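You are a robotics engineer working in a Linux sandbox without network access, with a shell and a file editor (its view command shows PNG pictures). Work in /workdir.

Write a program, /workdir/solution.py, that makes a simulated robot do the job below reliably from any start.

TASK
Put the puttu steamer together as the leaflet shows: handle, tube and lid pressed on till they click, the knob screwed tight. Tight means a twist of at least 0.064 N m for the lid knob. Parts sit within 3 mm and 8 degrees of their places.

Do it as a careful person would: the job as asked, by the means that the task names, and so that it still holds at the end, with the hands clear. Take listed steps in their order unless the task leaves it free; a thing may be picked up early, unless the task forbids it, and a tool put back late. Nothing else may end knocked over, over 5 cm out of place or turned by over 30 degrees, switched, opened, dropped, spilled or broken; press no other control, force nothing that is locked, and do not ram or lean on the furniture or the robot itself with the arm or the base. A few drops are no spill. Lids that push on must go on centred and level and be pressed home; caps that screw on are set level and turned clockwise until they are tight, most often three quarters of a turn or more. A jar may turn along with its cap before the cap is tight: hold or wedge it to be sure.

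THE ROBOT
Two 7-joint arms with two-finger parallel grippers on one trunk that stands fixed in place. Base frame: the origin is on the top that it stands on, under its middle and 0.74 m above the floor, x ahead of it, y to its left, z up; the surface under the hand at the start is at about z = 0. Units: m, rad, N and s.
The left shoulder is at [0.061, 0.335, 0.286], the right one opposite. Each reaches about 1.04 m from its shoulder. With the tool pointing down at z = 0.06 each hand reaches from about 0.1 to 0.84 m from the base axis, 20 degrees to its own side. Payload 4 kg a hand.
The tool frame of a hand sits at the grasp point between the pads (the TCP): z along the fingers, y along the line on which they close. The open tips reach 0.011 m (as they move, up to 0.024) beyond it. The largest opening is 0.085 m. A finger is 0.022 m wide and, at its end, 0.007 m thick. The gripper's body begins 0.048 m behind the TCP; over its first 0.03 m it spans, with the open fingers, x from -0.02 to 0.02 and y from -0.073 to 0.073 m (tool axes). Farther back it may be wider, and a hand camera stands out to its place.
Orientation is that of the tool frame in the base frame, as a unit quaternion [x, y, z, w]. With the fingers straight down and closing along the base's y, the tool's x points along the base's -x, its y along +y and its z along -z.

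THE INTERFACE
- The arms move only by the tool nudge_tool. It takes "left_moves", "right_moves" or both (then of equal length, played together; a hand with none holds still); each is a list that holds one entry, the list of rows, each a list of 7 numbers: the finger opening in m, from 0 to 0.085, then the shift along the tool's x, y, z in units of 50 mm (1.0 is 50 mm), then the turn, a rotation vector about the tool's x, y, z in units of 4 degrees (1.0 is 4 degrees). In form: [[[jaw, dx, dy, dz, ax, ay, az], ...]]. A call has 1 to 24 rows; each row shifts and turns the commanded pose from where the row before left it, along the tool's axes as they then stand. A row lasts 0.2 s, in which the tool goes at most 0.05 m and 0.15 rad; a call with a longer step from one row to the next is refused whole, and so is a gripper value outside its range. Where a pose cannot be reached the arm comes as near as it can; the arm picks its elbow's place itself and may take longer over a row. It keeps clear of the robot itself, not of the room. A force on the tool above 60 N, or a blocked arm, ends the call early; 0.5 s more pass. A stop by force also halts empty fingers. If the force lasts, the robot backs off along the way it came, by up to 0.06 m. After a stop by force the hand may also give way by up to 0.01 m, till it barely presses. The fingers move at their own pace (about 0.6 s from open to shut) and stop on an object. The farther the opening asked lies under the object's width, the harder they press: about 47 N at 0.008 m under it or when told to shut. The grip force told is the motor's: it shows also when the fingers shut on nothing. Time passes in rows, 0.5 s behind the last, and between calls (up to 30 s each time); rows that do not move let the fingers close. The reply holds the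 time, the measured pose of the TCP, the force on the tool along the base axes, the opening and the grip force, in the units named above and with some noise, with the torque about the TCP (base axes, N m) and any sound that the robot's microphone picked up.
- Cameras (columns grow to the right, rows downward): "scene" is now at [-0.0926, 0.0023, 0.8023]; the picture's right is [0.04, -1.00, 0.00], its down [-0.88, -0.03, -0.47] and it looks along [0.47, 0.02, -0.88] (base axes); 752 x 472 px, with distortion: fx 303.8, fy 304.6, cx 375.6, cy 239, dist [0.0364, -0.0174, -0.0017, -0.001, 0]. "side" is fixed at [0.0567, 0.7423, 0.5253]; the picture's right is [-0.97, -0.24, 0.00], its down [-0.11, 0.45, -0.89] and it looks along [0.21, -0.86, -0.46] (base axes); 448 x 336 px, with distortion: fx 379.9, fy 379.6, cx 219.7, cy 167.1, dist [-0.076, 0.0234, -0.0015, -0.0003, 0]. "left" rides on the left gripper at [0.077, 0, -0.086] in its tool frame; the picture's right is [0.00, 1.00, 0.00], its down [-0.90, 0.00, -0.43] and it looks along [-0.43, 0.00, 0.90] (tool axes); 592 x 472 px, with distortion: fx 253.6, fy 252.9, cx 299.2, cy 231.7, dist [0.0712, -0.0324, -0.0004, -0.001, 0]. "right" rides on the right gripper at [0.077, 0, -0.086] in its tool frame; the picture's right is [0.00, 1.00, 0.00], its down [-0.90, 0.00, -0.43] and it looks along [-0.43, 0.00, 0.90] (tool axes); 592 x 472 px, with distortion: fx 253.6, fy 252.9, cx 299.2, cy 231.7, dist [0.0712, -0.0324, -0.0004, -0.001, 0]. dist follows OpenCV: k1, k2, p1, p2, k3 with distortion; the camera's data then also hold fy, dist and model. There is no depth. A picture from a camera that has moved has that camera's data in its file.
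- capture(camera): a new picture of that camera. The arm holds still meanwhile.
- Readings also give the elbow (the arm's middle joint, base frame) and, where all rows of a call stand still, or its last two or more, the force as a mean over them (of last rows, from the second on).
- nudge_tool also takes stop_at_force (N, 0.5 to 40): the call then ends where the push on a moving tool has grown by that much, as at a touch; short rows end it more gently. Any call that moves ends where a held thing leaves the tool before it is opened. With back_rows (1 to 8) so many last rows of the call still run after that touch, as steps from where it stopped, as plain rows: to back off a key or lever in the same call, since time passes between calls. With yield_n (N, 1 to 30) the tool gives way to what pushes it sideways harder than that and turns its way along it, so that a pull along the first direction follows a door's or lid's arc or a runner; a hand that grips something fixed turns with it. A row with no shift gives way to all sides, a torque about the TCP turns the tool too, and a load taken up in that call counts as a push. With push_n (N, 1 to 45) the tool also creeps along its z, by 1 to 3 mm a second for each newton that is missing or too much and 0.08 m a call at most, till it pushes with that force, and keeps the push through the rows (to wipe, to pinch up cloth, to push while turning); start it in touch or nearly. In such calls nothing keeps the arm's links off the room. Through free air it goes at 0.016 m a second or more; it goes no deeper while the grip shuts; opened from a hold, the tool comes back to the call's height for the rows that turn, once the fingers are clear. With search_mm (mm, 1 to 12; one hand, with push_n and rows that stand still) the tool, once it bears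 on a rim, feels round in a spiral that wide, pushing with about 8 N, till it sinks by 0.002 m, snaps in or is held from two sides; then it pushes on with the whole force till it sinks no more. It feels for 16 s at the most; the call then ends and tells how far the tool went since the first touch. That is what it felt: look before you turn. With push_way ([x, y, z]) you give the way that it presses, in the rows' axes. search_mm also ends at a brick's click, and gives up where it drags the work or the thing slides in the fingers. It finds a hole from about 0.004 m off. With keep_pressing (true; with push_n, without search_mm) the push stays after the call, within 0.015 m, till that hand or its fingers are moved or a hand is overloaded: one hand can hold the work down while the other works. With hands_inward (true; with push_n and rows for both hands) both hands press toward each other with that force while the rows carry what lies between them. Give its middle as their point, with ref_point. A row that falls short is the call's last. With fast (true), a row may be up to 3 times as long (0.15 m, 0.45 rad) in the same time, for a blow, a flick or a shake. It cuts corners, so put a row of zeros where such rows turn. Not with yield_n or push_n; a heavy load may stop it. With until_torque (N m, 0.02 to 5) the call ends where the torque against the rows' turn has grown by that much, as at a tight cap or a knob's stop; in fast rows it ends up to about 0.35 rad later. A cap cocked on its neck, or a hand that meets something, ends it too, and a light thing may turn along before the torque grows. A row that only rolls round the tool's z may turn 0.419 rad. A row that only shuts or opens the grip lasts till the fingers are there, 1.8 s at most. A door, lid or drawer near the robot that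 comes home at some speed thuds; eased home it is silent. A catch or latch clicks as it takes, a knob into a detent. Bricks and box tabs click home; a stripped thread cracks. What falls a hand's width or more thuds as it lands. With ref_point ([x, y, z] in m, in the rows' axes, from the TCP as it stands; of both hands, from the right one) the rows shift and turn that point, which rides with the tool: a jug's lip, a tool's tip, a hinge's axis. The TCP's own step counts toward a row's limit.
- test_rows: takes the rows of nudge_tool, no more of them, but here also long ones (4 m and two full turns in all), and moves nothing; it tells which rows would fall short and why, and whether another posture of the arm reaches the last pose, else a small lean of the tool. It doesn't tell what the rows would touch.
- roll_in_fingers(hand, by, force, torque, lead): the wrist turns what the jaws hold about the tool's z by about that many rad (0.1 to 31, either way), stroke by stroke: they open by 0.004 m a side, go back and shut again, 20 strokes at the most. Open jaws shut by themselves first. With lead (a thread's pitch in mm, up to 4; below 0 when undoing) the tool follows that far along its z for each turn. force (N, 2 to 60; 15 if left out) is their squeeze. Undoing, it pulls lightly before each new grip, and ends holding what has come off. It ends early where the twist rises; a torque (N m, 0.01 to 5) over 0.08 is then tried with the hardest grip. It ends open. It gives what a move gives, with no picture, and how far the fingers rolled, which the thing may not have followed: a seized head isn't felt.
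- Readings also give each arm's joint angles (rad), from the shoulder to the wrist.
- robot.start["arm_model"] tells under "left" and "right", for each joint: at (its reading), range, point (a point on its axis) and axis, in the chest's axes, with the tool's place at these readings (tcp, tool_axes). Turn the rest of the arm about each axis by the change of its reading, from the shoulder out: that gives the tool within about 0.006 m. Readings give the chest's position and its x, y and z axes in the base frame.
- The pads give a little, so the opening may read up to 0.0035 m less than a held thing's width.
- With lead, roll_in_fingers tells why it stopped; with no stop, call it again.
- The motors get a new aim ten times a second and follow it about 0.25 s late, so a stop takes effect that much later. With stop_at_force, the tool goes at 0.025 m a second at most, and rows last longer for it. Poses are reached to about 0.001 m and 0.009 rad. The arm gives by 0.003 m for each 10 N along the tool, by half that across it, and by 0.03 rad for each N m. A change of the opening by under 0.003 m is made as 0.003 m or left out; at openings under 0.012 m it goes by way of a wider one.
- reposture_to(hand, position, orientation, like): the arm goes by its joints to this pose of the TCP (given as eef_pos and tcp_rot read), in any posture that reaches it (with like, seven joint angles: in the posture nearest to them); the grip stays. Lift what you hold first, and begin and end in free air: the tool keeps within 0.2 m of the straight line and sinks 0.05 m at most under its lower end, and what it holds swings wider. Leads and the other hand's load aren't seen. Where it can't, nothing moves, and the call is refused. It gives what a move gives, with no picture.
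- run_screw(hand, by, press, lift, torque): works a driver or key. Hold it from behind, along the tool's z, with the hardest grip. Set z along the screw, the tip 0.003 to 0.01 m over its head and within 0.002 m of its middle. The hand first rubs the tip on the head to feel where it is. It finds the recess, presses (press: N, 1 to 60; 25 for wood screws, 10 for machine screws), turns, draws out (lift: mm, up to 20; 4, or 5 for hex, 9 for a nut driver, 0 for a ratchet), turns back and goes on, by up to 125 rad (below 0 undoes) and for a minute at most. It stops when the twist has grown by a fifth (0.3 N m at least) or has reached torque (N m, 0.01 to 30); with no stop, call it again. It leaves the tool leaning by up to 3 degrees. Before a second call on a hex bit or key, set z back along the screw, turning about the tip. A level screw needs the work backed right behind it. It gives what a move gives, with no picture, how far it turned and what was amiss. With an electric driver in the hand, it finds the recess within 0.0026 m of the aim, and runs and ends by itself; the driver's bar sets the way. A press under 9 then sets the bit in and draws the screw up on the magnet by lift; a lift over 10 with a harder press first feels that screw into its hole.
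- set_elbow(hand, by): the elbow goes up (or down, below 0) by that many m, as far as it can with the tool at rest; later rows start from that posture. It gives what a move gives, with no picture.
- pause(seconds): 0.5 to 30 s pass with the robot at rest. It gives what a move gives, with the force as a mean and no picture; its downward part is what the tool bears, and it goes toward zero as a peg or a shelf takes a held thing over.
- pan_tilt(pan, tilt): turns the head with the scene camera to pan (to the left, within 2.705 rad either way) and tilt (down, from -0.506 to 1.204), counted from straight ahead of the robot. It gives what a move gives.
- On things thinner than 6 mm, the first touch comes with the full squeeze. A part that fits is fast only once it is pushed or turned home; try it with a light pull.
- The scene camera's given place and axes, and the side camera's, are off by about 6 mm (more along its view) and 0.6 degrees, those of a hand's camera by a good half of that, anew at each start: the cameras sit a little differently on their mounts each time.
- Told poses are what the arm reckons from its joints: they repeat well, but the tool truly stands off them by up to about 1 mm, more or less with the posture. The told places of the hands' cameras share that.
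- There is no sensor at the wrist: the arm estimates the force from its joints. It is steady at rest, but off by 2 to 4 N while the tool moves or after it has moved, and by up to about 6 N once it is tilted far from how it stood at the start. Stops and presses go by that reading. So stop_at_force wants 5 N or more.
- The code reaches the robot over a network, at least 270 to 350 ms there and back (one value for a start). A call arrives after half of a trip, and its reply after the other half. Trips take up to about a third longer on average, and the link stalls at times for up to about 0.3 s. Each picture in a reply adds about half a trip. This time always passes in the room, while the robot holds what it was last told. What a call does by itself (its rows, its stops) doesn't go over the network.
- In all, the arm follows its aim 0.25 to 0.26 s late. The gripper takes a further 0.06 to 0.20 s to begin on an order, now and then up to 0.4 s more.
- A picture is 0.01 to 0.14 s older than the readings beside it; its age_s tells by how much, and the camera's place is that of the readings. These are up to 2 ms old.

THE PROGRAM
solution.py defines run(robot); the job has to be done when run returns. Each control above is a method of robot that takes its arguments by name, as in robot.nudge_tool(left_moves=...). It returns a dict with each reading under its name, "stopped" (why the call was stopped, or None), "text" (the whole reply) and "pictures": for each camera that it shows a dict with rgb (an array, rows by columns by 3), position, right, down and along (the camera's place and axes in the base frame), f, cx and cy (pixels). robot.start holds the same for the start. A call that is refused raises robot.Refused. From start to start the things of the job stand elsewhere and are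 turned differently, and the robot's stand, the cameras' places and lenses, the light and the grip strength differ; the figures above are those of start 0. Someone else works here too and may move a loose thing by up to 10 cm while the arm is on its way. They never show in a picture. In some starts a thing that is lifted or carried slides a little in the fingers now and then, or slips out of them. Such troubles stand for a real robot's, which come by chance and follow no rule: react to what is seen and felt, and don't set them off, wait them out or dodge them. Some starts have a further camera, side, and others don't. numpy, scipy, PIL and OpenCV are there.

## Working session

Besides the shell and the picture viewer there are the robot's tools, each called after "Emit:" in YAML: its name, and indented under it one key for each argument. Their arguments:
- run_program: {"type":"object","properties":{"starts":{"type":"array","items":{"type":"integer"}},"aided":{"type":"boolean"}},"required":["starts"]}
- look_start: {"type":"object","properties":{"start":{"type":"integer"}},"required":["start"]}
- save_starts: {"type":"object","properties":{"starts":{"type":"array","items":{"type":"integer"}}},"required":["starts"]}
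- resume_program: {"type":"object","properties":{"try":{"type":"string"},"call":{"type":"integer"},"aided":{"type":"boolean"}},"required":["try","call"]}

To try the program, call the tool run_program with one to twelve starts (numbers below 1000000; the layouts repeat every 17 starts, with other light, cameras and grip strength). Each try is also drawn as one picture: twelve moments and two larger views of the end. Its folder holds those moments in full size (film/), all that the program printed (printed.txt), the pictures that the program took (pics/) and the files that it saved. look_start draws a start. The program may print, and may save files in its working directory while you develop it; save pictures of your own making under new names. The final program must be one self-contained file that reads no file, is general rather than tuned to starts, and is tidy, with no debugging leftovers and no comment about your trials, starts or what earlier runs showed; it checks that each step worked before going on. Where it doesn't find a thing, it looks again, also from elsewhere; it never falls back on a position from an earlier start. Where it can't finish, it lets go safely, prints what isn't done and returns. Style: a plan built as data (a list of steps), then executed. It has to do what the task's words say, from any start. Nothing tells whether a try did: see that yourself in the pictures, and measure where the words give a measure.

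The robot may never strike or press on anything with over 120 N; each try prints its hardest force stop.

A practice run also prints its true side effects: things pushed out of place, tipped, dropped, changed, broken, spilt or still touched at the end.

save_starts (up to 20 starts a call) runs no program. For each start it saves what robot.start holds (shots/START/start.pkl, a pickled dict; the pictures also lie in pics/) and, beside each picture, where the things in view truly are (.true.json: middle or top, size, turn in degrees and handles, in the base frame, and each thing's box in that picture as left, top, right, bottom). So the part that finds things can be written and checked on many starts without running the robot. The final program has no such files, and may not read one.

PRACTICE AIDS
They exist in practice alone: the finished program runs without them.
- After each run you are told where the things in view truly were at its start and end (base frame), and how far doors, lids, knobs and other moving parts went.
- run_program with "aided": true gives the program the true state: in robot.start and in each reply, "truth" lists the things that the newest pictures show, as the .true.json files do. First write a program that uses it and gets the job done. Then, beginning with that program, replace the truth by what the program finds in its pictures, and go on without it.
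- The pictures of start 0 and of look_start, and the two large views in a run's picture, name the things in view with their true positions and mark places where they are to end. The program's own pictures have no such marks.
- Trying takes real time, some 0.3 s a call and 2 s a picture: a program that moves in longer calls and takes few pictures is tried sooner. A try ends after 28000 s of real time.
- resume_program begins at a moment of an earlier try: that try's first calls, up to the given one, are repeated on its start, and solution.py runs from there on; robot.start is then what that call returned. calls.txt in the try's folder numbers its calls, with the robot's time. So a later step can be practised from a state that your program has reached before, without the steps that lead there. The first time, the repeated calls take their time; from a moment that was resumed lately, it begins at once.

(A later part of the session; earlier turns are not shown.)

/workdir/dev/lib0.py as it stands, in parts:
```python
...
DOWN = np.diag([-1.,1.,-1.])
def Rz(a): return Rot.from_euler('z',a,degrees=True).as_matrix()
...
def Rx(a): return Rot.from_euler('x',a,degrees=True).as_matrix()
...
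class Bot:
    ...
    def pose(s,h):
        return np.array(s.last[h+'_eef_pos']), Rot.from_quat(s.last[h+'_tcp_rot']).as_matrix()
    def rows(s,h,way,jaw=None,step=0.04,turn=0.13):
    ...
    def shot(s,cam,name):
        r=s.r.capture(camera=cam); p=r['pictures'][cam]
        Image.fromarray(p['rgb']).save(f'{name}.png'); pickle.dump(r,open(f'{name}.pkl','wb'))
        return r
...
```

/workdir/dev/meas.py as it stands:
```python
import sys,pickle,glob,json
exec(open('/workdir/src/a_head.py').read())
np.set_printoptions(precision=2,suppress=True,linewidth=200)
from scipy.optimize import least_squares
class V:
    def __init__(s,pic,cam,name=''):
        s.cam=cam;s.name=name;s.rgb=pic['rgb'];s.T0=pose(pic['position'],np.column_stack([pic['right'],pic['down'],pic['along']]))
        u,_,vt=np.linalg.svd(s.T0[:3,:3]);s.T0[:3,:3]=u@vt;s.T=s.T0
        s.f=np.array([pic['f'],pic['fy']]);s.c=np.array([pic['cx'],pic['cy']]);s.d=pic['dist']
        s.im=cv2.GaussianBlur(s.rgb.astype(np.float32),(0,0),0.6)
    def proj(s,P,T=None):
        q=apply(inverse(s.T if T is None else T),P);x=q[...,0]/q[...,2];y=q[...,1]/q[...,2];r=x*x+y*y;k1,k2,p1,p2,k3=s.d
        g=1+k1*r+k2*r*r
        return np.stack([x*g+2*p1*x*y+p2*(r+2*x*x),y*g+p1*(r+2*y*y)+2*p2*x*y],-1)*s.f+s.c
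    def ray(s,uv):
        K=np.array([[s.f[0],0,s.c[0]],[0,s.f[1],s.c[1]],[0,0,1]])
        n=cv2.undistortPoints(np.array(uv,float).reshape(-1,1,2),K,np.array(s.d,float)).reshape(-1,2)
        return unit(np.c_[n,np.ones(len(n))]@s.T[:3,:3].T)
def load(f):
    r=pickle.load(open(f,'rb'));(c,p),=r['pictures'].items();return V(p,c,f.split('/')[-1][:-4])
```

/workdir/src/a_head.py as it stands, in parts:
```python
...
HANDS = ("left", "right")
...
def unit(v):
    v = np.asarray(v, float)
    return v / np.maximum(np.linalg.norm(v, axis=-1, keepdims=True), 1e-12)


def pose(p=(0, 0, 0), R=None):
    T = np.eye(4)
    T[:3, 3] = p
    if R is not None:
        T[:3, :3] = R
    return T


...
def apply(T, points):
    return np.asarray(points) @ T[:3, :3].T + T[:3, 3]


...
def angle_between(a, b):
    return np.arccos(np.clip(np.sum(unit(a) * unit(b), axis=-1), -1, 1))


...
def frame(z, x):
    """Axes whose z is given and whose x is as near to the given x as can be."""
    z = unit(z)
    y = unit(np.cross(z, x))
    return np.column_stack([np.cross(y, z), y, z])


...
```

View /tmp/m.png

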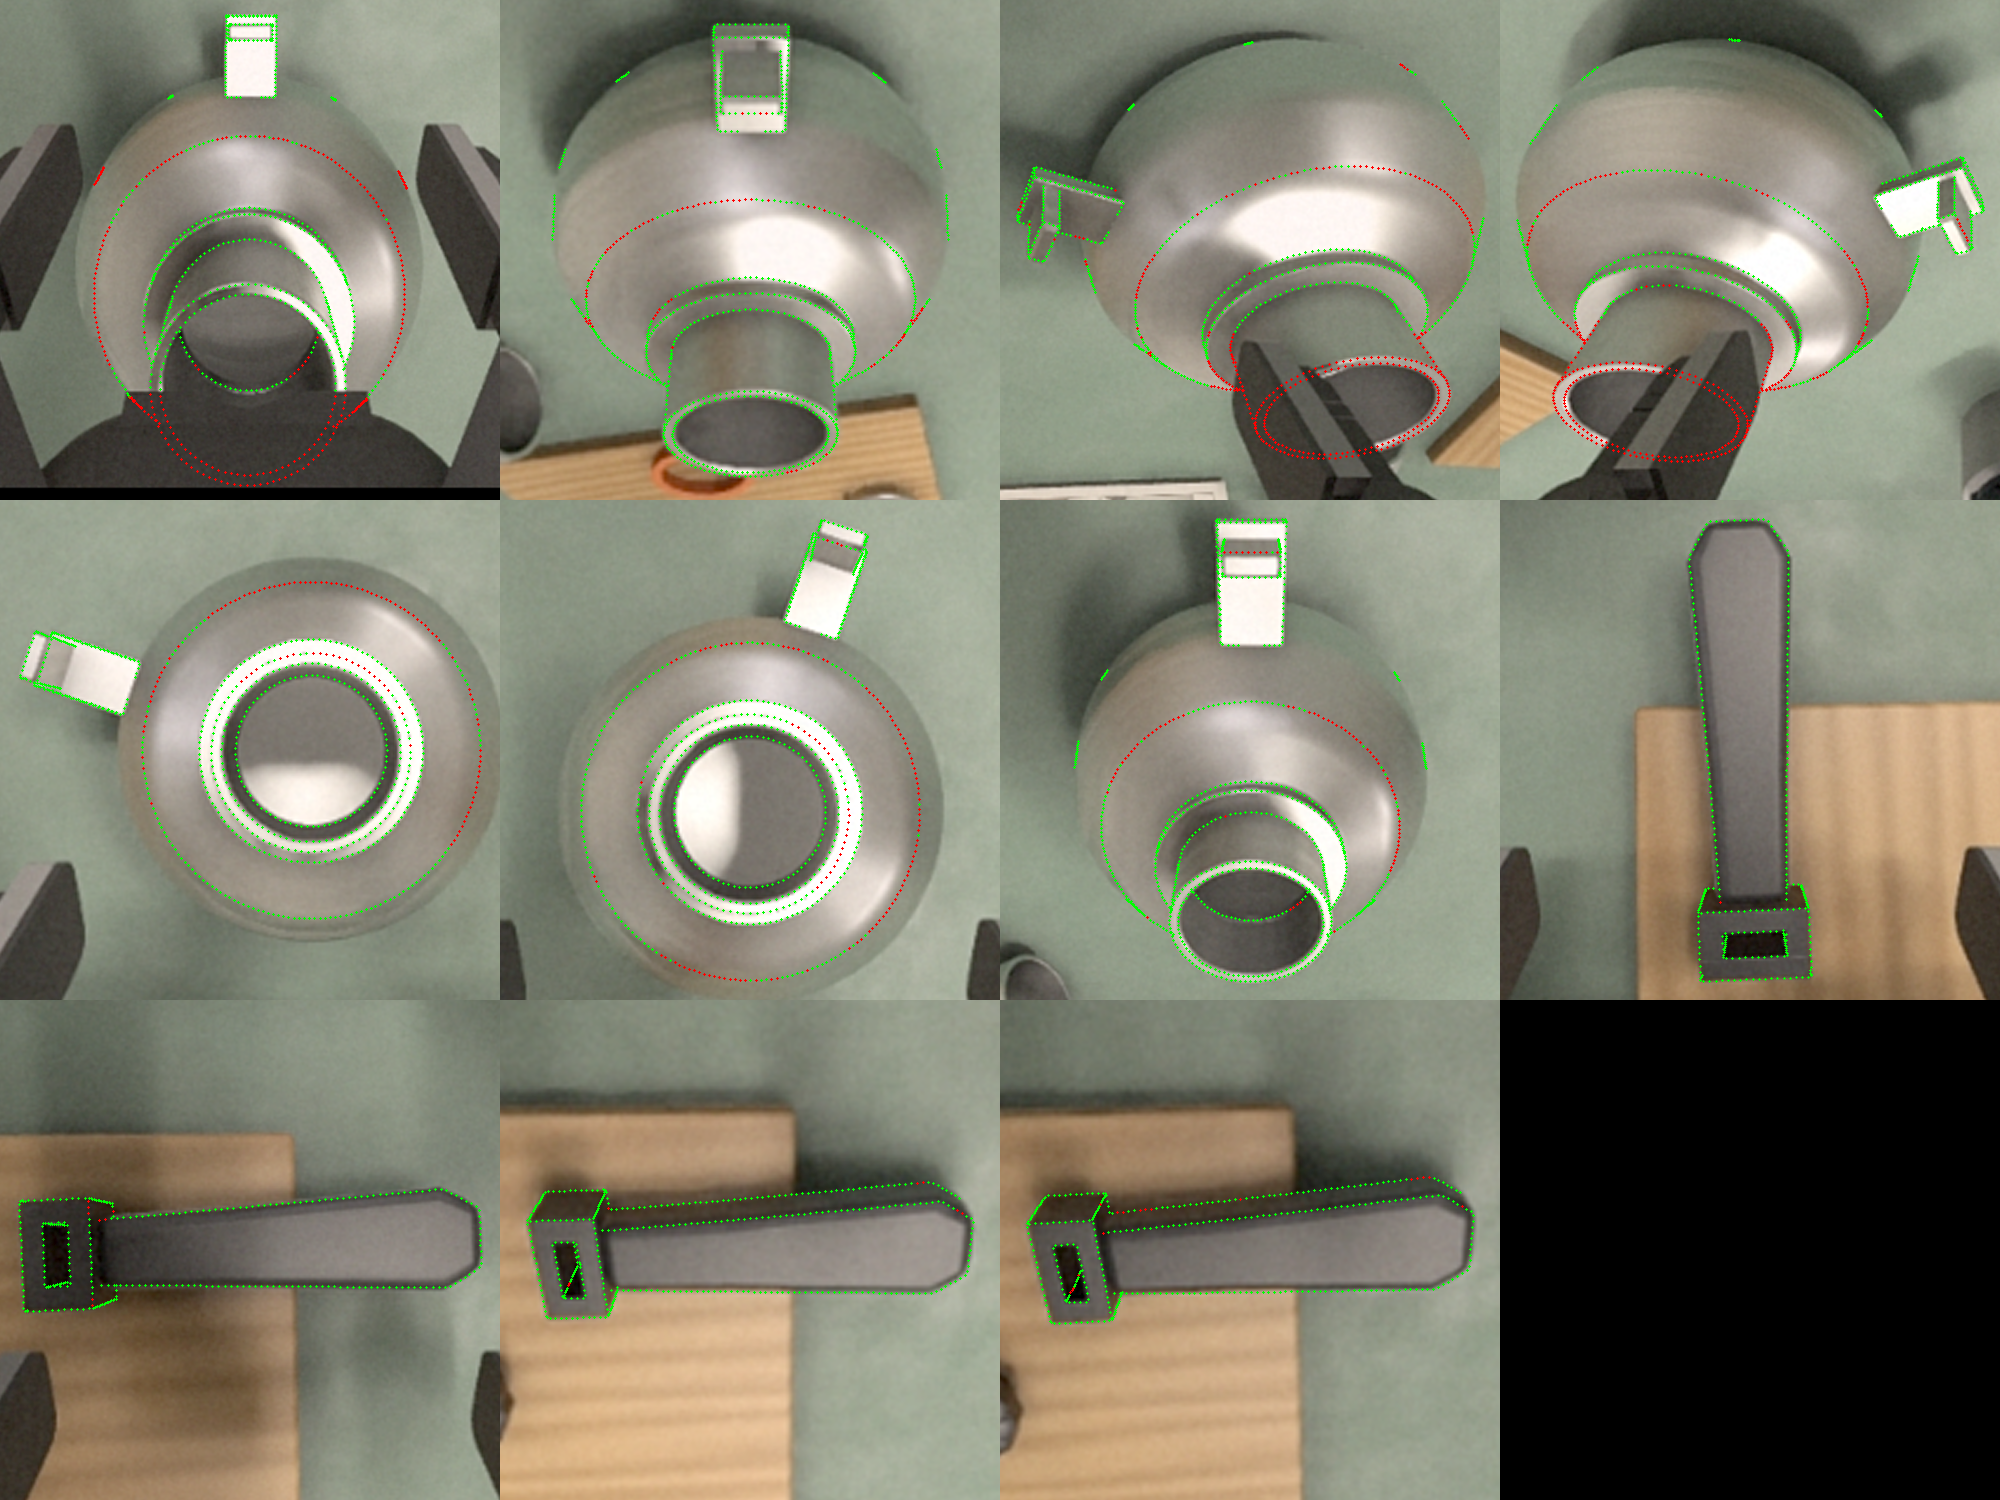

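View /tmp/m1.png

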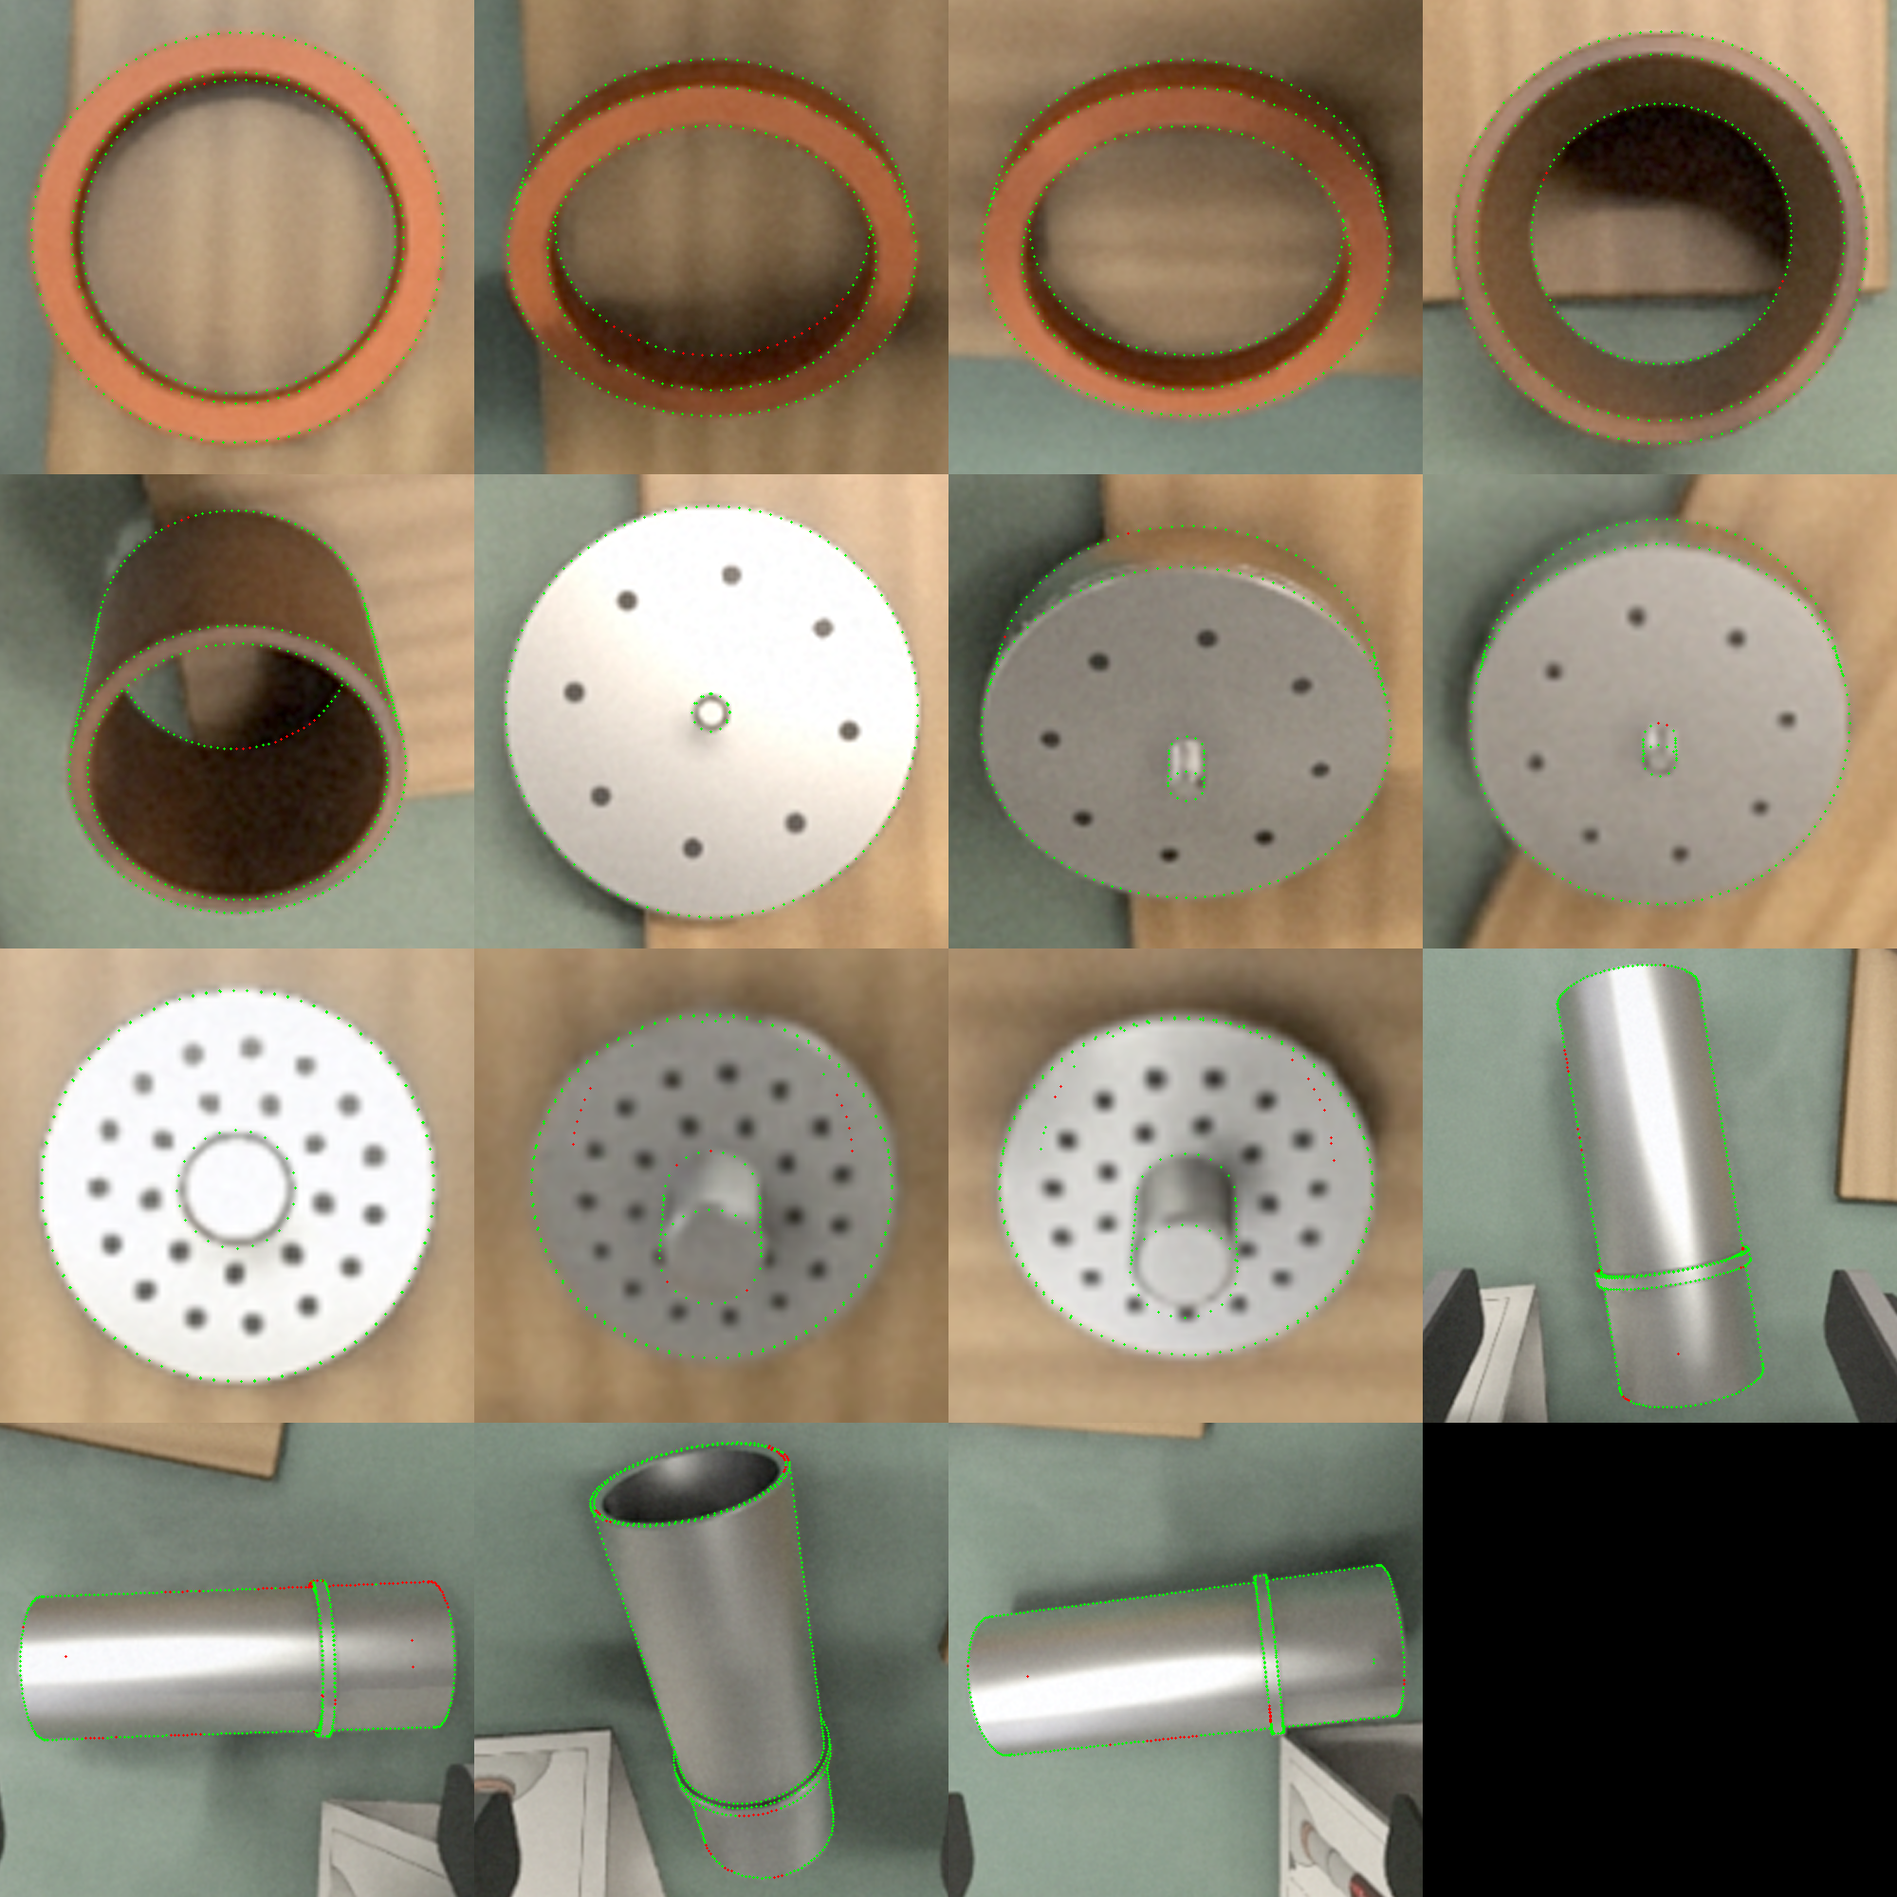

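```bash
cd /workdir; cat > src/d_kin.py <<'EOF'


# ---------------------------------------------------------------- the arms' kinematics

def about(axis, angles):
    """Rotation matrices about one axis for an array of angles."""
    K = np.cross(np.eye(3), axis)
    return np.eye(3) + np.sin(angles)[:, None, None] * K + (1 - np.cos(angles))[:, None, None] * (K @ K)


def wrap(a):
    return (a + np.pi) % (2 * np.pi) - np.pi


class Chain:
    """A seven-joint arm whose joints turn about z and y in turn when it stands upright."""

    def __init__(self, model, chest):
        self.points = apply(chest, model["point"])
        self.axes = unit(np.array(model["axis"]) @ chest[:3, :3].T)
        self.tool = chest @ pose(model["tcp"], frame(model["tool_axes"][2], model["tool_axes"][0]))
        self.low, self.high = np.array(model["range"]).T
        points, axes, tool = self.forward(-np.array([model["at"]]))
        self.points, self.axes, self.tool = points[0], axes[0], tool[0]
        self.signs = np.sign([axis @ (Y if k % 2 else Z) for k, axis in enumerate(self.axes)])
        self.shoulder = np.r_[self.points[0, :2], self.points[1, 2]]
        self.upper, self.lower, self.hand = np.diff(np.r_[self.points[1::2, 2], self.tool[2, 3]])

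    def forward(self, q):
        """Joint places, joint axes and the tool's pose for each row of joint angles."""
        R, p = np.tile(np.eye(3), (len(q), 1, 1)), np.zeros((len(q), 3))
        points, axes = [], []
        for k in range(7):
            points.append(R @ self.points[k] + p)
            axes.append(R @ self.axes[k])
            R = R @ about(self.axes[k], q[:, k])
            p = points[-1] - R @ self.points[k]
        tool = np.tile(np.eye(4), (len(q), 1, 1))
        tool[:, :3, :3], tool[:, :3, 3] = R @ self.tool[:3, :3], R @ self.tool[:3, 3] + p
        return np.stack(points, 1), np.stack(axes, 1), tool

    def settle(self, q, goals, rounds=5):
        """The postures nearest to q that reach the goals, and which of them do."""
        for k in range(rounds + 1):
            points, axes, tool = self.forward(q)
            spin = 0.5 * np.cross(tool[:, :3, :3], goals[:, :3, :3], axis=1).sum(2)
            error = np.c_[goals[:, :3, 3] - tool[:, :3, 3], spin]
            if k == rounds:
                return q, abs(error).max(1) < 1e-3
            J = np.concatenate([np.cross(axes, tool[:, None, :3, 3] - points), axes], 2)
            step = J @ np.linalg.solve(J.transpose(0, 2, 1) @ J + 2e-5 * np.eye(6), error[..., None])
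            q = q + np.clip(step[..., 0], -0.4, 0.4)

    def solve(self, goals, swivel, flip):
        """Postures for the goals, the elbow swung from its top by swivel, the wrist bent by flip's sign."""
        reach = goals[:, :3, 3] - self.hand * goals[:, :3, 2] - self.shoulder
        d, way = np.linalg.norm(reach, axis=1), unit(reach)
        along = np.clip((self.upper ** 2 - self.lower ** 2 + d * d) / (2 * d), -self.upper, self.upper)
        top = unit(Z - way * way[:, 2:])
        out = top * np.cos(swivel)[:, None] + np.cross(way, top) * np.sin(swivel)[:, None]
        elbow = way * along[:, None] + out * np.sqrt(self.upper ** 2 - along ** 2)[:, None]
        u, w = unit(elbow), unit(reach - elbow)
        hinge = np.cross(out, way) * self.signs[3]
        R = np.stack([np.cross(hinge, u), hinge, u], 2)
        front = np.where(np.sum(u[:, :2] * way[:, :2], 1) > 0, 1, -1)
        bend = angle_between(u, w) * self.signs[3]
        wrist = (R @ about(Y, bend)).transpose(0, 2, 1) @ goals[:, :3, :3] @ self.tool[:3, :3].T
        q = np.column_stack([*self.euler(R, front * self.signs[3]), bend, *self.euler(wrist, flip)])
        q, ok = self.settle(q * self.signs, goals)
        return wrap(q), ok

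    @staticmethod
    def euler(R, sign):
        return (np.arctan2(sign * R[:, 1, 2], sign * R[:, 0, 2]), sign * np.arccos(np.clip(R[:, 2, 2], -1, 1)),
                np.arctan2(sign * R[:, 2, 1], -sign * R[:, 2, 0]))

    def slack(self, q):
        """How far each posture is from the nearest joint limit."""
        return np.minimum(q - self.low, self.high - q).min(-1)
EOF
cat > /tmp/k.py <<'EOF'
import pickle,time
exec(open('/workdir/src/a_head.py').read());exec(open('/workdir/src/d_kin.py').read())
np.set_printoptions(precision=4,suppress=True,linewidth=200)
s=pickle.load(open('/workdir/shots/0/start.pkl','rb'))
for h in HANDS:
    c=Chain(s['arm_model'][h],pose(s['chest position'],np.array(s['chest axes']).T))
    print(c.points,c.axes,c.tool,c.signs,c.upper,c.lower,c.hand,sep='\n')
    for i in (0,5,8,14):
        t=pickle.load(open(f'/workdir/shots/{i}/start.pkl','rb'));q=np.array([t[h+'_joint angles']]);P,A,T=c.forward(q);print(T[0,:3,3]-t[h+'_eef_pos'],P[0,3]-t[h+'_elbow'],q)
        t0=time.time();r=c.solve(np.repeat(T,6,0),np.array([-.4,0,.4]*2),np.array([1,1,1,-1,-1,-1]))
    print(r,time.time()-t0)
# table extents
for i in range(17):
    t=pickle.load(open(f'/workdir/shots/{i}/start.pkl','rb'))
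    exec(open('/workdir/dev/meas.py').read())
    v=V(t['pictures']['scene'],'scene');xs=np.arange(-0.4,1.0,0.005);ys=np.arange(-1.1,1.2,0.005)
    G=np.stack(np.meshgrid(xs,ys,[0.],indexing='ij'),-1)[:,:,0];uv=v.proj(G).astype(np.float32);im=cv2.remap(v.im,uv[...,0],uv[...,1],cv2.INTER_LINEAR)+5
    g=np.log(im[...,1]/im[...,0])>0.17
    a=np.flatnonzero(g.sum(1)>40);b=np.flatnonzero(g.sum(0)>20);print(i,xs[a[[0,-1]]],ys[b[[0,-1]]])
EOF
python3 /tmp/k.py
cat src/a_head.py src/d_kin.py dev/lib0.py > solution.py; cat >> solution.py <<'EOF'
def run(robot):
    np.set_printoptions(precision=4,suppress=True,linewidth=200)
    b=Bot(robot); s=robot.start
    C={h:Chain(s['arm_model'][h],pose(s['chest position'],np.array(s['chest axes']).T)) for h in HANDS}
    def rp(h,p,R,sw,fl=1):
        T=pose(p,R);q,ok=C[h].solve(T[None],np.array([sw]),np.array([fl]));t0=b.last['time_s'];q0=np.array(b.last[h+'_joint angles'])
        try:
            b.last=robot.reposture_to(hand=h,position=[float(x) for x in p],orientation=[float(x) for x in Rot.from_matrix(R).as_quat()],like=[float(x) for x in q[0]])
            print(h,'dq',abs(q[0]-q0).max().round(2),q[0],ok,'qerr',np.array(b.last[h+'_joint angles'])-q[0],'perr',(b.pose(h)[0]-p)*1e3,'fk',(C[h].forward(np.array([b.last[h+'_joint angles']]))[2][0,:3,3]-b.pose(h)[0])*1e3,round(b.last['time_s']-t0,1),b.last['stopped'])
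        except robot.Refused as e: print('refused',q,e)
    rp('left',[0.35,0.25,0.3],DOWN,0)
    print(b.last['text'])
    rp('left',[0.35,0.25,0.3],DOWN,0.3)
    rp('left',[0.35,0.25,0.3],Rz(180)@DOWN,0)
    rp('left',[0.35,0.25,0.29],Rz(180)@DOWN,0)
    rp('left',[0.35,0.25,0.288],Rz(180)@DOWN,0)
    rp('left',[0.35,0.25,0.1],Rz(180)@DOWN,0)
    rp('left',[0.35,0.25,0.3],Rz(90)@DOWN,0,-1)
    rp('left',[0.35,0.25,0.3],Rz(90)@DOWN,0,1)
    rp('left',[0.3,0.05,0.3],Rx(-80)@Rz(90)@DOWN,0,1)
    rp('left',[0.3,0.05,0.3],Rx(-80)@Rz(90)@DOWN,-0.7,1)
    rp('left',[0.35,0.25,0.2],Rz(180)@DOWN,0)
    r=robot.test_rows(left_moves=[[[0.085,3,0,0,0,0,0],[0.085,0,0,0,0,0,30]]]);print(r)
    r=robot.test_rows(left_moves=[[[0.085,-3.5,0,2,0,0,0]]]);print(r)
    for d in [0,0,0.3,0.3,0.3,0.3,0.3,-0.3,-0.3,-0.3,-0.3,0,0,1,1,-1,-1]:
        b.last=robot.nudge_tool(left_moves=[[[0.085,d/50,d/50,0,0,0,0]]]);print(d,b.pose('left')[0]*1e3,b.last['left_tcp_rot'],b.last['left_ft_force'],b.last['left_joint angles'])
    for w in [0.06,0.058,0.057,0.054,0.03,0.01,0.0,0.085]:
        b.last=robot.nudge_tool(left_moves=[[[w,0,0,0,0,0,0]]]);print(w,b.last['left_gripper_width'],b.last['left_finger_force'],b.last['time_s'])
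        b.shot('left',f'jaw{w}')
    print(robot.pause(seconds=1)['text'])
EOF
```

```text
[[0.0599 0.33   0.1575]
 [0.0599 0.3354 0.2858]
 [0.0598 0.3418 0.4962]
 [0.0598 0.3354 0.7066]
 [0.0598 0.3291 0.9151]
 [0.0599 0.3289 1.021 ]
 [0.0599 0.3287 1.1884]]
[[ 0.      0.     -1.    ]
 [-0.0003  1.      0.    ]
 [ 0.     -0.      1.    ]
 [-0.0003  1.     -0.    ]
 [-0.      0.      1.    ]
 [-0.0003  1.     -0.    ]
 [-0.     -0.      1.    ]]
[[-1.      0.0003 -0.      0.0599]
 [-0.0003 -1.     -0.      0.3286]
 [-0.     -0.      1.      1.3305]
 [ 0.      0.      0.      1.    ]]
[-1.  1.  1.  1.  1.  1.  1.]
0.4208141554074712
0.31441449095566365
0.3094999865170611
[-0.0003 -0.0003  0.0002] [-0.0004  0.0001  0.0003] [[ 0.148  0.086 -0.464  1.541  0.038  1.524  2.529]]
[0.0008 0.0002 0.0002] [0.     0.0001 0.0002] [[-0.005  0.297  0.55   1.401 -0.155  1.485 -2.595]]
[-0.0001  0.0008 -0.0003] [-0.0002  0.0004 -0.0001] [[-0.037  0.414 -0.75   1.559  0.29   1.285  2.388]]
[-0.0001  0.0003 -0.0001] [ 0.0004  0.0003 -0.0004] [[ 0.063  0.248  0.695  1.424 -0.161  1.527 -2.519]]
(array([[-1.1317,  0.3677, -1.0036,  1.3822,  0.3051,  1.5554, -2.9877],
       [-0.4554,  0.2239,  0.0009,  1.4056, -0.0033,  1.5126, -2.6866],
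       [ 0.2747,  0.3036,  1.0237,  1.4305, -0.2611,  1.5516, -2.4095],
       [-1.1311,  0.367 , -1.004 ,  1.3837, -2.8371, -1.5546,  0.1525],
       [-0.4541,  0.2236,  0.0002,  1.4064,  3.1384, -1.512 ,  0.4531],
       [ 0.2762,  0.3039,  1.0235,  1.4306,  2.8802, -1.5512,  0.7304]]), array([ True,  True,  True,  True,  True,  True])) 0.0022780895233154297
[[ 0.0601 -0.33    0.1575]
 [ 0.0601 -0.3354  0.2858]
 [ 0.0601 -0.3417  0.4962]
 [ 0.0602 -0.3353  0.7066]
 [ 0.0602 -0.329   0.915 ]
 [ 0.0602 -0.3288  1.0209]
 [ 0.0601 -0.3286  1.1883]]
[[ 0.      0.      1.    ]
 [-0.0004  1.      0.    ]
 [-0.     -0.     -1.    ]
 [-0.0004  1.      0.    ]
 [ 0.      0.0001 -1.    ]
 [-0.0004  1.     -0.    ]
 [ 0.      0.     -1.    ]]
[[-1.      0.0004 -0.      0.0601]
 [-0.0004 -1.     -0.     -0.3286]
 [-0.     -0.      1.      1.3304]
 [ 0.      0.      0.      1.    ]]
[ 1.  1. -1.  1. -1.  1. -1.]
0.42083937162144763
0.31430454527569385
0.30950025874384357
[-0.0001  0.0003  0.0003] [-0.0003 -0.0001  0.0002] [[-0.257  0.284 -0.833  1.573  0.213  1.377  2.545]]
[-0.0005  0.0002 -0.0003] [-0.0001 -0.0001  0.0004] [[ 0.817  0.354  0.007  1.194 -0.002  1.593  2.334]]
[-0.0003  0.0003  0.0002] [ 0.0004 -0.0002 -0.0003] [[ 2.021 -0.55   1.216  1.763  0.511  1.587  2.295]]
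[-0.0001 -0.0003 -0.0003] [ 0.0004 -0.0001  0.0001] [[ 0.841  0.408 -0.014  1.29   0.005  1.445  2.286]]
(array([[ 1.3054,  0.4616,  0.7507,  1.3102, -0.3101,  1.4882,  2.5579],
       [ 0.8503,  0.4075,  0.0007,  1.2904, -0.0009,  1.445 ,  2.291 ],
       [ 0.4207,  0.5043, -0.7395,  1.2715,  0.332 ,  1.4889,  2.0172],
       [ 1.3063,  0.4625,  0.7504,  1.3093,  2.8311, -1.4883, -0.585 ],
       [ 0.8517,  0.4079,  0.0004,  1.2903,  3.1409, -1.4447, -0.8522],
       [ 0.4221,  0.5042, -0.7397,  1.2722, -2.8096, -1.4883, -1.1259]]), array([ True,  True,  True,  True,  True,  True])) 0.0021638870239257812Traceback (most recent call last):
  File "/tmp/k.py", line 19, in <module>
    a=np.flatnonzero(g.sum(1)>40);b=np.flatnonzero(g.sum(0)>20);print(i,xs[a[[0,-1]]],ys[b[[0,-1]]])
                                                                           ~^^^^^^^^
IndexError: index 0 is out of bounds for axis 0 with size 0
```

Emit:
run_program:
  starts: [0]

```text
start 0: the program ran to its end; ended at 116 s after 47 calls; force stops 0; side effects: none; picture: runs/004_start0/film.png
truly, at the start (base frame, m): puttu pot middle [0.234, -0.038, 0.056], turned -108.0 degrees; gasket ring middle [0.334, 0.18, 0.015], turned 72.0 degrees; steam disc middle [0.249, 0.257, 0.023], turned -41.0 degrees; wooden grip sleeve middle [0.435, -0.218, 0.039], turned 47.0 degrees; puttu tube middle [0.453, 0.073, 0.028], turned -77.0 degrees; tube lid middle [0.373, -0.331, 0.021], turned 37.0 degrees; lid knob middle [0.293, -0.267, 0.021], turned -111.0 degrees; pot handle middle [0.21, -0.313, 0.021], turned -178.0 degrees; puttu steamer leaflet middle [0.609, -0.179, 0.133], turned -85.0 degrees; parts board middle [0.324, -0.257, 0.005], turned -89.0 degrees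; parts board middle [0.338, 0.238, 0.005], turned -93.0 degrees
truly, at the end (base frame, m): puttu pot middle [0.234, -0.038, 0.056], turned -108.0 degrees; gasket ring middle [0.334, 0.18, 0.015], turned 72.0 degrees; steam disc middle [0.249, 0.257, 0.023], turned -41.0 degrees; wooden grip sleeve middle [0.435, -0.218, 0.039], turned 47.0 degrees; puttu tube middle [0.453, 0.073, 0.028], turned -77.0 degrees; tube lid middle [0.373, -0.331, 0.021], turned 37.0 degrees; lid knob middle [0.293, -0.267, 0.021], turned -111.0 degrees; pot handle middle [0.21, -0.313, 0.021], turned -178.0 degrees; parts board middle [0.338, 0.238, 0.005], turned -93.0 degrees; puttu steamer leaflet middle [0.609, -0.179, 0.133], turned -85.0 degrees; parts board middle [0.324, -0.257, 0.005], turned -89.0 degrees
.002, 0.001, 0.002] [0.0, -0.7, -0.8] [0.243, 0.129, -0.024, 2.105, 0.0, 0.906, -0.269]
0.3 [351.  249.2 200.6] [1.0, 0.002, 0.001, 0.002] [0.0, -0.6, -0.9] [0.241, 0.127, -0.024, 2.107, 0.0, 0.906, -0.269]
0.3 [351.8 248.3 200.4] [1.0, 0.002, 0.001, 0.002] [-0.4, 0.1, 0.4] [0.243, 0.131, -0.024, 2.103, 0.0, 0.906, -0.271]
-0.3 [350.9 248.3 200.1] [1.0, 0.002, 0.001, 0.002] [0.3, 0.1, -0.6] [0.243, 0.127, -0.026, 2.107, 0.0, 0.904, -0.272]
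-0.3 [350.9 249.3 200.2] [1.0, 0.002, 0.001, 0.002] [0.7, 0.8, -0.2] [0.241, 0.127, -0.024, 2.107, 0.0, 0.904, -0.269]
-0.3 [351.  249.2 200.2] [1.0, 0.002, 0.001, 0.002] [0.7, 0.7, -0.2] [0.241, 0.127, -0.024, 2.107, 0.0, 0.904, -0.269]
-0.3 [351.  249.2 200.2] [1.0, 0.002, 0.001, 0.002] [0.8, 0.7, -0.2] [0.241, 0.127, -0.024, 2.107, 0.0, 0.904, -0.269]
0 [351.  249.2 200.2] [1.0, 0.002, 0.001, 0.002] [0.7, 0.7, -0.2] [0.241, 0.127, -0.024, 2.107, 0.0, 0.904, -0.269]
0 [351.  249.2 200.2] [1.0, 0.002, 0.001, 0.002] [0.7, 0.8, -0.2] [0.241, 0.127, -0.024, 2.107, 0.0, 0.904, -0.269]
1 [351.  249.2 200.2] [1.0, 0.002, 0.001, 0.002] [0.7, 0.8, -0.3] [0.241, 0.127, -0.024, 2.107, 0.0, 0.904, -0.269]
1 [351.9 248.2 200.1] [1.0, 0.002, 0.001, 0.002] [0.8, 0.9, -0.4] [0.243, 0.131, -0.024, 2.103, 0.0, 0.906, -0.271]
-1 [351.9 248.2 200.2] [1.0, 0.002, 0.001, 0.002] [0.8, 0.9, -0.4] [0.243, 0.131, -0.024, 2.103, 0.0, 0.906, -0.271]
-1 [350.2 249.9 200. ] [1.0, 0.002, 0.001, 0.002] [1.5, 0.5, -0.5] [0.241, 0.126, -0.024, 2.108, 0.0, 0.904, -0.267]
0.06 0.0603 0.1 99.1
0.058 0.0573 0.0 100.8
0.057 0.0573 0.1 102.4
0.054 0.0545 0.0 104.7
0.03 0.0304 0.1 106.8
0.01 0.0104 0.1 108.7
0.0 0.0 33.5 110.7
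0.085 0.0848 0.1 113.2
time_s: 115.6
left_eef_pos: [0.3502, 0.2499, 0.2]
left_tcp_rot: [1.0, 0.002, 0.001, 0.002]
left_ft_force: [1.5, 0.4, -0.5]
left_mean force: [1.46, 0.44, -0.5]
left_torque: [-0.02, 0.38, -0.02]
left_gripper_width: 0.0848
left_finger_force: 0.0
left_joint angles: [0.241, 0.126, -0.024, 2.108, 0.0, 0.904, -0.267]
left_elbow: [0.1128, 0.323, 0.7031]
right_eef_pos: [0.4202, -0.1868, 0.3226]
right_tcp_rot: [0.0, 1.0, 0.0, 0.001]
right_ft_force: [0.0, -0.2, 0.1]
right_mean force: [0.02, -0.2, 0.03]
right_torque: [0.03, 0.01, -0.01]
right_gripper_width: 0.0853
right_finger_force: 0.1
right_joint angles: [-0.257, 0.284, -0.833, 1.573, 0.213, 1.377, 2.545]
right_elbow: [0.1682, -0.3659, 0.6909]
chest position: [0.0, -0.0, 0.2858]
chest axes: [[1.0, 0.0, 0.0], [0.0, 1.0, 0.0], [0.0, 0.0, 1.0]]
head pan, tilt: [0.035, 1.077]
```

```bash
cd /workdir; cat $(ls -d runs/* | tail -1)/printed.txt | cut -c1-900 | head -48
```

```text
left dq 0.47 [0.2671 0.0047 0.002  1.88   0.     1.2569 2.8767] [ True] qerr [-0.3181  0.0113 -0.318  -0.011   0.002   0.0031  0.0013] perr [-0.4  0.1  0.3] fk [ 0.406   0.0009 -0.1423] 2.1 None
time_s: 2.1
left_eef_pos: [0.3496, 0.2501, 0.3003]
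left_tcp_rot: [0.001, 1.0, -0.001, -0.002]
left_ft_force: [-0.9, -0.3, 0.5]
left_torque: [-0.05, -0.05, 0.02]
left_gripper_width: 0.0853
left_finger_force: 0.0
left_joint angles: [-0.051, 0.016, -0.316, 1.869, 0.002, 1.26, 2.878]
left_elbow: [0.064, 0.3361, 0.707]
right_eef_pos: [0.4202, -0.1867, 0.3226]
right_tcp_rot: [-0.001, 1.0, 0.0, 0.001]
right_ft_force: [0.0, 0.0, 0.0]
right_torque: [0.0, 0.01, 0.0]
right_gripper_width: 0.0853
right_finger_force: 0.0
right_joint angles: [-0.257, 0.284, -0.833, 1.573, 0.213, 1.377, 2.545]
right_elbow: [0.1682, -0.3659, 0.6909]
chest position: [0.0, -0.0, 0.2858]
chest axes: [[1.0, 0.0, 0.0], [0.0, 1.0, 0.0], [0.0, 0.0, 1.0]]
head pan, tilt: [0.035, 1.077]
left dq 6.0 [ 1.8841  0.1726  1.8479  1.9087 -0.173   1.2847 -3.1243] [ True] qerr [-0.1611  0.1574  0.0091 -0.0027 -0.15    0.0623  0.2113] perr [-0.1 -0.3 -0.1] fk [ 0.501   0.1641 -0.1371] 17.6 None
left dq 2.65 [ 0.267   0.0047  0.0021  1.88    0.      1.2569 -0.2645] [ True] qerr [ 0.372  -0.0097  0.3729  0.01    0.002   0.0011  0.0005] perr [-0.4 -0.3  0. ] fk [ 0.1801  0.4153 -0.1721] 8.6 None
left dq 0.37 [ 0.2669  0.0128  0.0021  1.9054  0.      1.2234 -0.2645] [ True] qerr [ 0.3681 -0.0098  0.3729  0.0106 -0.002   0.0016  0.0045] perr [-0.3 -0.3 -0.3] fk [-0.3222  0.5236  0.1521] 2.0 None
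left dq 0.37 [ 0.2669  0.0146  0.0021  1.9104 -0.      1.2167 -0.2645] [ True] qerr [ 0.3681 -0.0096  0.3729  0.0096 -0.002   0.0013  0.0065] perr [-0.3 -0.3  0.1] fk [0.1631 0.3955 0.0081] 2.0 None
left dq 0.69 [ 0.2648  0.3475  0.      2.2684  0.0001  0.5257 -0.2647] [ True] qerr [ 0.0142 -0.0015  0.023   0.0006 -0.0191 -0.0007  0.0217] perr [0.  0.1 0.4] fk [ 0.6457  0.4738 -0.1244] 3.1 None
left dq 3.16 [ 0.2683  0.0046  0.0008  1.8806  3.1415 -1.2565 -1.8379] [ True] qerr [-1.8273 -0.2826 -1.4758 -0.0216 -0.2895 -0.0615  0.4299] perr [ 0.1  0.4 -0.4] fk [-0.7996  0.2129 -0.0474] 10.0 None
left dq 2.85 [0.267  0.0048 0.0021 1.8799 0.     1.2569 1.3061] [ True] qerr [-0.222   0.0042 -0.2201 -0.0019 -0.     -0.0039 -0.0001] perr [ 0.   0.  -0.3] fk [-0.4348  0.4532 -0.3177] 14.5 None
left dq 1.66 [-0.1059  0.4582  0.0015  2.5078 -1.4345  1.4183  2.965 ] [ True] qerr [-0.0071  0.0048 -0.0105  0.0022 -0.0035 -0.0033  0.006 ] perr [-0.5 -0.3 -0.4] fk [ 0.2542 -0.1336  0.0252] 5.9 None
left dq 1.09 [-0.8603  0.7893 -1.1029  2.4835 -1.4339  0.7143  2.8719] [ True] qerr [ 0.0013 -0.0123  0.0069  0.0015 -0.0021  0.0087 -0.0029] perr [0.4 0.2 0. ] fk [-0.5512  0.02    0.046 ] 3.7 None
left dq 3.13 [ 0.2662  0.1272  0.0016  2.1073 -0.0002  0.9071 -0.2643] [ True] qerr [-0.0252 -0.0012 -0.0256  0.0007  0.0002 -0.0031 -0.0027] perr [ 0.2 -0.2  0.4] fk [ 0.1334 -0.1739 -0.1593] 10.0 None
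{'stopped': None, 'text': 'every row is in reach', 'every row is in reach': '', 'pictures': {}}
{'stopped': None, 'text': 'left hand would fall short: row 1 (row 1: joint 4 at its end (1 is at the shoulder); short by 0.059 m and 0.0 rad; no clear posture reaches the last pose from here; it does with the tool turned by [0.0, 0.262, 0.0] rad about the base axes)', 'left hand would fall short': 'row 1 (row 1: joint 4 at its end (1 is at the shoulder); short by 0.059 m and 0.0 rad; no clear posture reaches the last pose from here; it does with the tool turned by [0.0, 0.262, 0.0] rad about the base axes)', 'pictures': {}}
0 [350.2 249.8 200.3] [1.0, 0.002, 0.001, 0.002] [-1.2, -0.7, -1.1] [0.241, 0.126, -0.024, 2.108, 0.0, 0.904, -0.267]
0 [350.2 249.8 200.3] [1.0, 0.002, 0.001, 0.002] [-1.1, -0.6, -1.2] [0.241, 0.126, -0.024, 2.108, 0.0, 0.904, -0.267]
0.3 [350.2 249.8 200.3] [1.0, 0.002, 0.001, 0.002] [-1.2, -0.6, -1.2] [0.241, 0.126, -0.024, 2.108, 0.0, 0.904, -0.267]
0.3 [350.2 249.8 200.3] [1.0, 0.002, 0.001, 0.002] [-1.2, -0.6, -1.1] [0.241, 0.126, -0.024, 2.108, 0.0, 0.904, -0.267]
0.3 [351.2 248.8 200.4] [1.0, 0.002, 0.001, 0.002] [0.0, -0.7, -0.8] [0.243, 0.129, -0.024, 2.105, 0.0, 0.906, -0.269]
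0.3 [351.  249.2 200.6] [1.0, 0.002, 0.001, 0.002] [0.0, -0.6, -0.9] [0.241, 0.127, -0.024, 2.107, 0.0, 0.906, -0.269]
0.3 [351.8 248.3 200.4] [1.0, 0.002, 0.001, 0.002] [-0.4, 0.1, 0.4] [0.243, 0.131, -0.024, 2.103, 0.0, 0.906, -0.271]
-0.3 [350.9 248.3 200.1] [1.0, 0.002, 0.001, 0.002] [0.3, 0.1, -0.6] [0.243, 0.127, -0.026, 2.107, 0.0, 0.904, -0.272]
-0.3 [350.9 249.3 200.2] [1.0, 0.002, 0.001, 0.002] [0.7, 0.8, -0.2] [0.241, 0.127, -0.024, 2.107, 0.0, 0.904, -0.269]
-0.3 [351.  249.2 200.2] [1.0, 0.002, 0.001, 0.002] [0.7, 0.7, -0.2] [0.241, 0.127, -0.024, 2.107, 0.0, 0.904, -0.269]
-0.3 [351.  249.2 200.2] [1.0, 0.002, 0.001, 0.002] [0.8, 0.7, -0.2] [0.241, 0.127, -0.024, 2.107, 0.0, 0.904, -0.269]
0 [351.  249.2 200.2] [1.0, 0.002, 0.001, 0.002] [0.7, 0.7, -0.2] [0.241, 0.127, -0.024, 2.107, 0.0, 0.904, -0.269]
0 [351.  249.2 200.2] [1.0, 0.002, 0.001, 0.002] [0.7, 0.8, -0.2] [0.241, 0.127, -0.024, 2.107, 0.0, 0.904, -0.269]
1 [351.  249.2 200.2] [1.0, 0.002, 0.001, 0.002] [0.7, 0.8, -0.3] [0.241, 0.127, -0.024, 2.107, 0.0, 0.904, -0.269]
1 [351.9 248.2 200.1] [1.0, 0.002, 0.001, 0.002] [0.8, 0.9, -0.4] [0.243, 0.131, -0.024, 2.103, 0.0, 0.906, -0.271]
```

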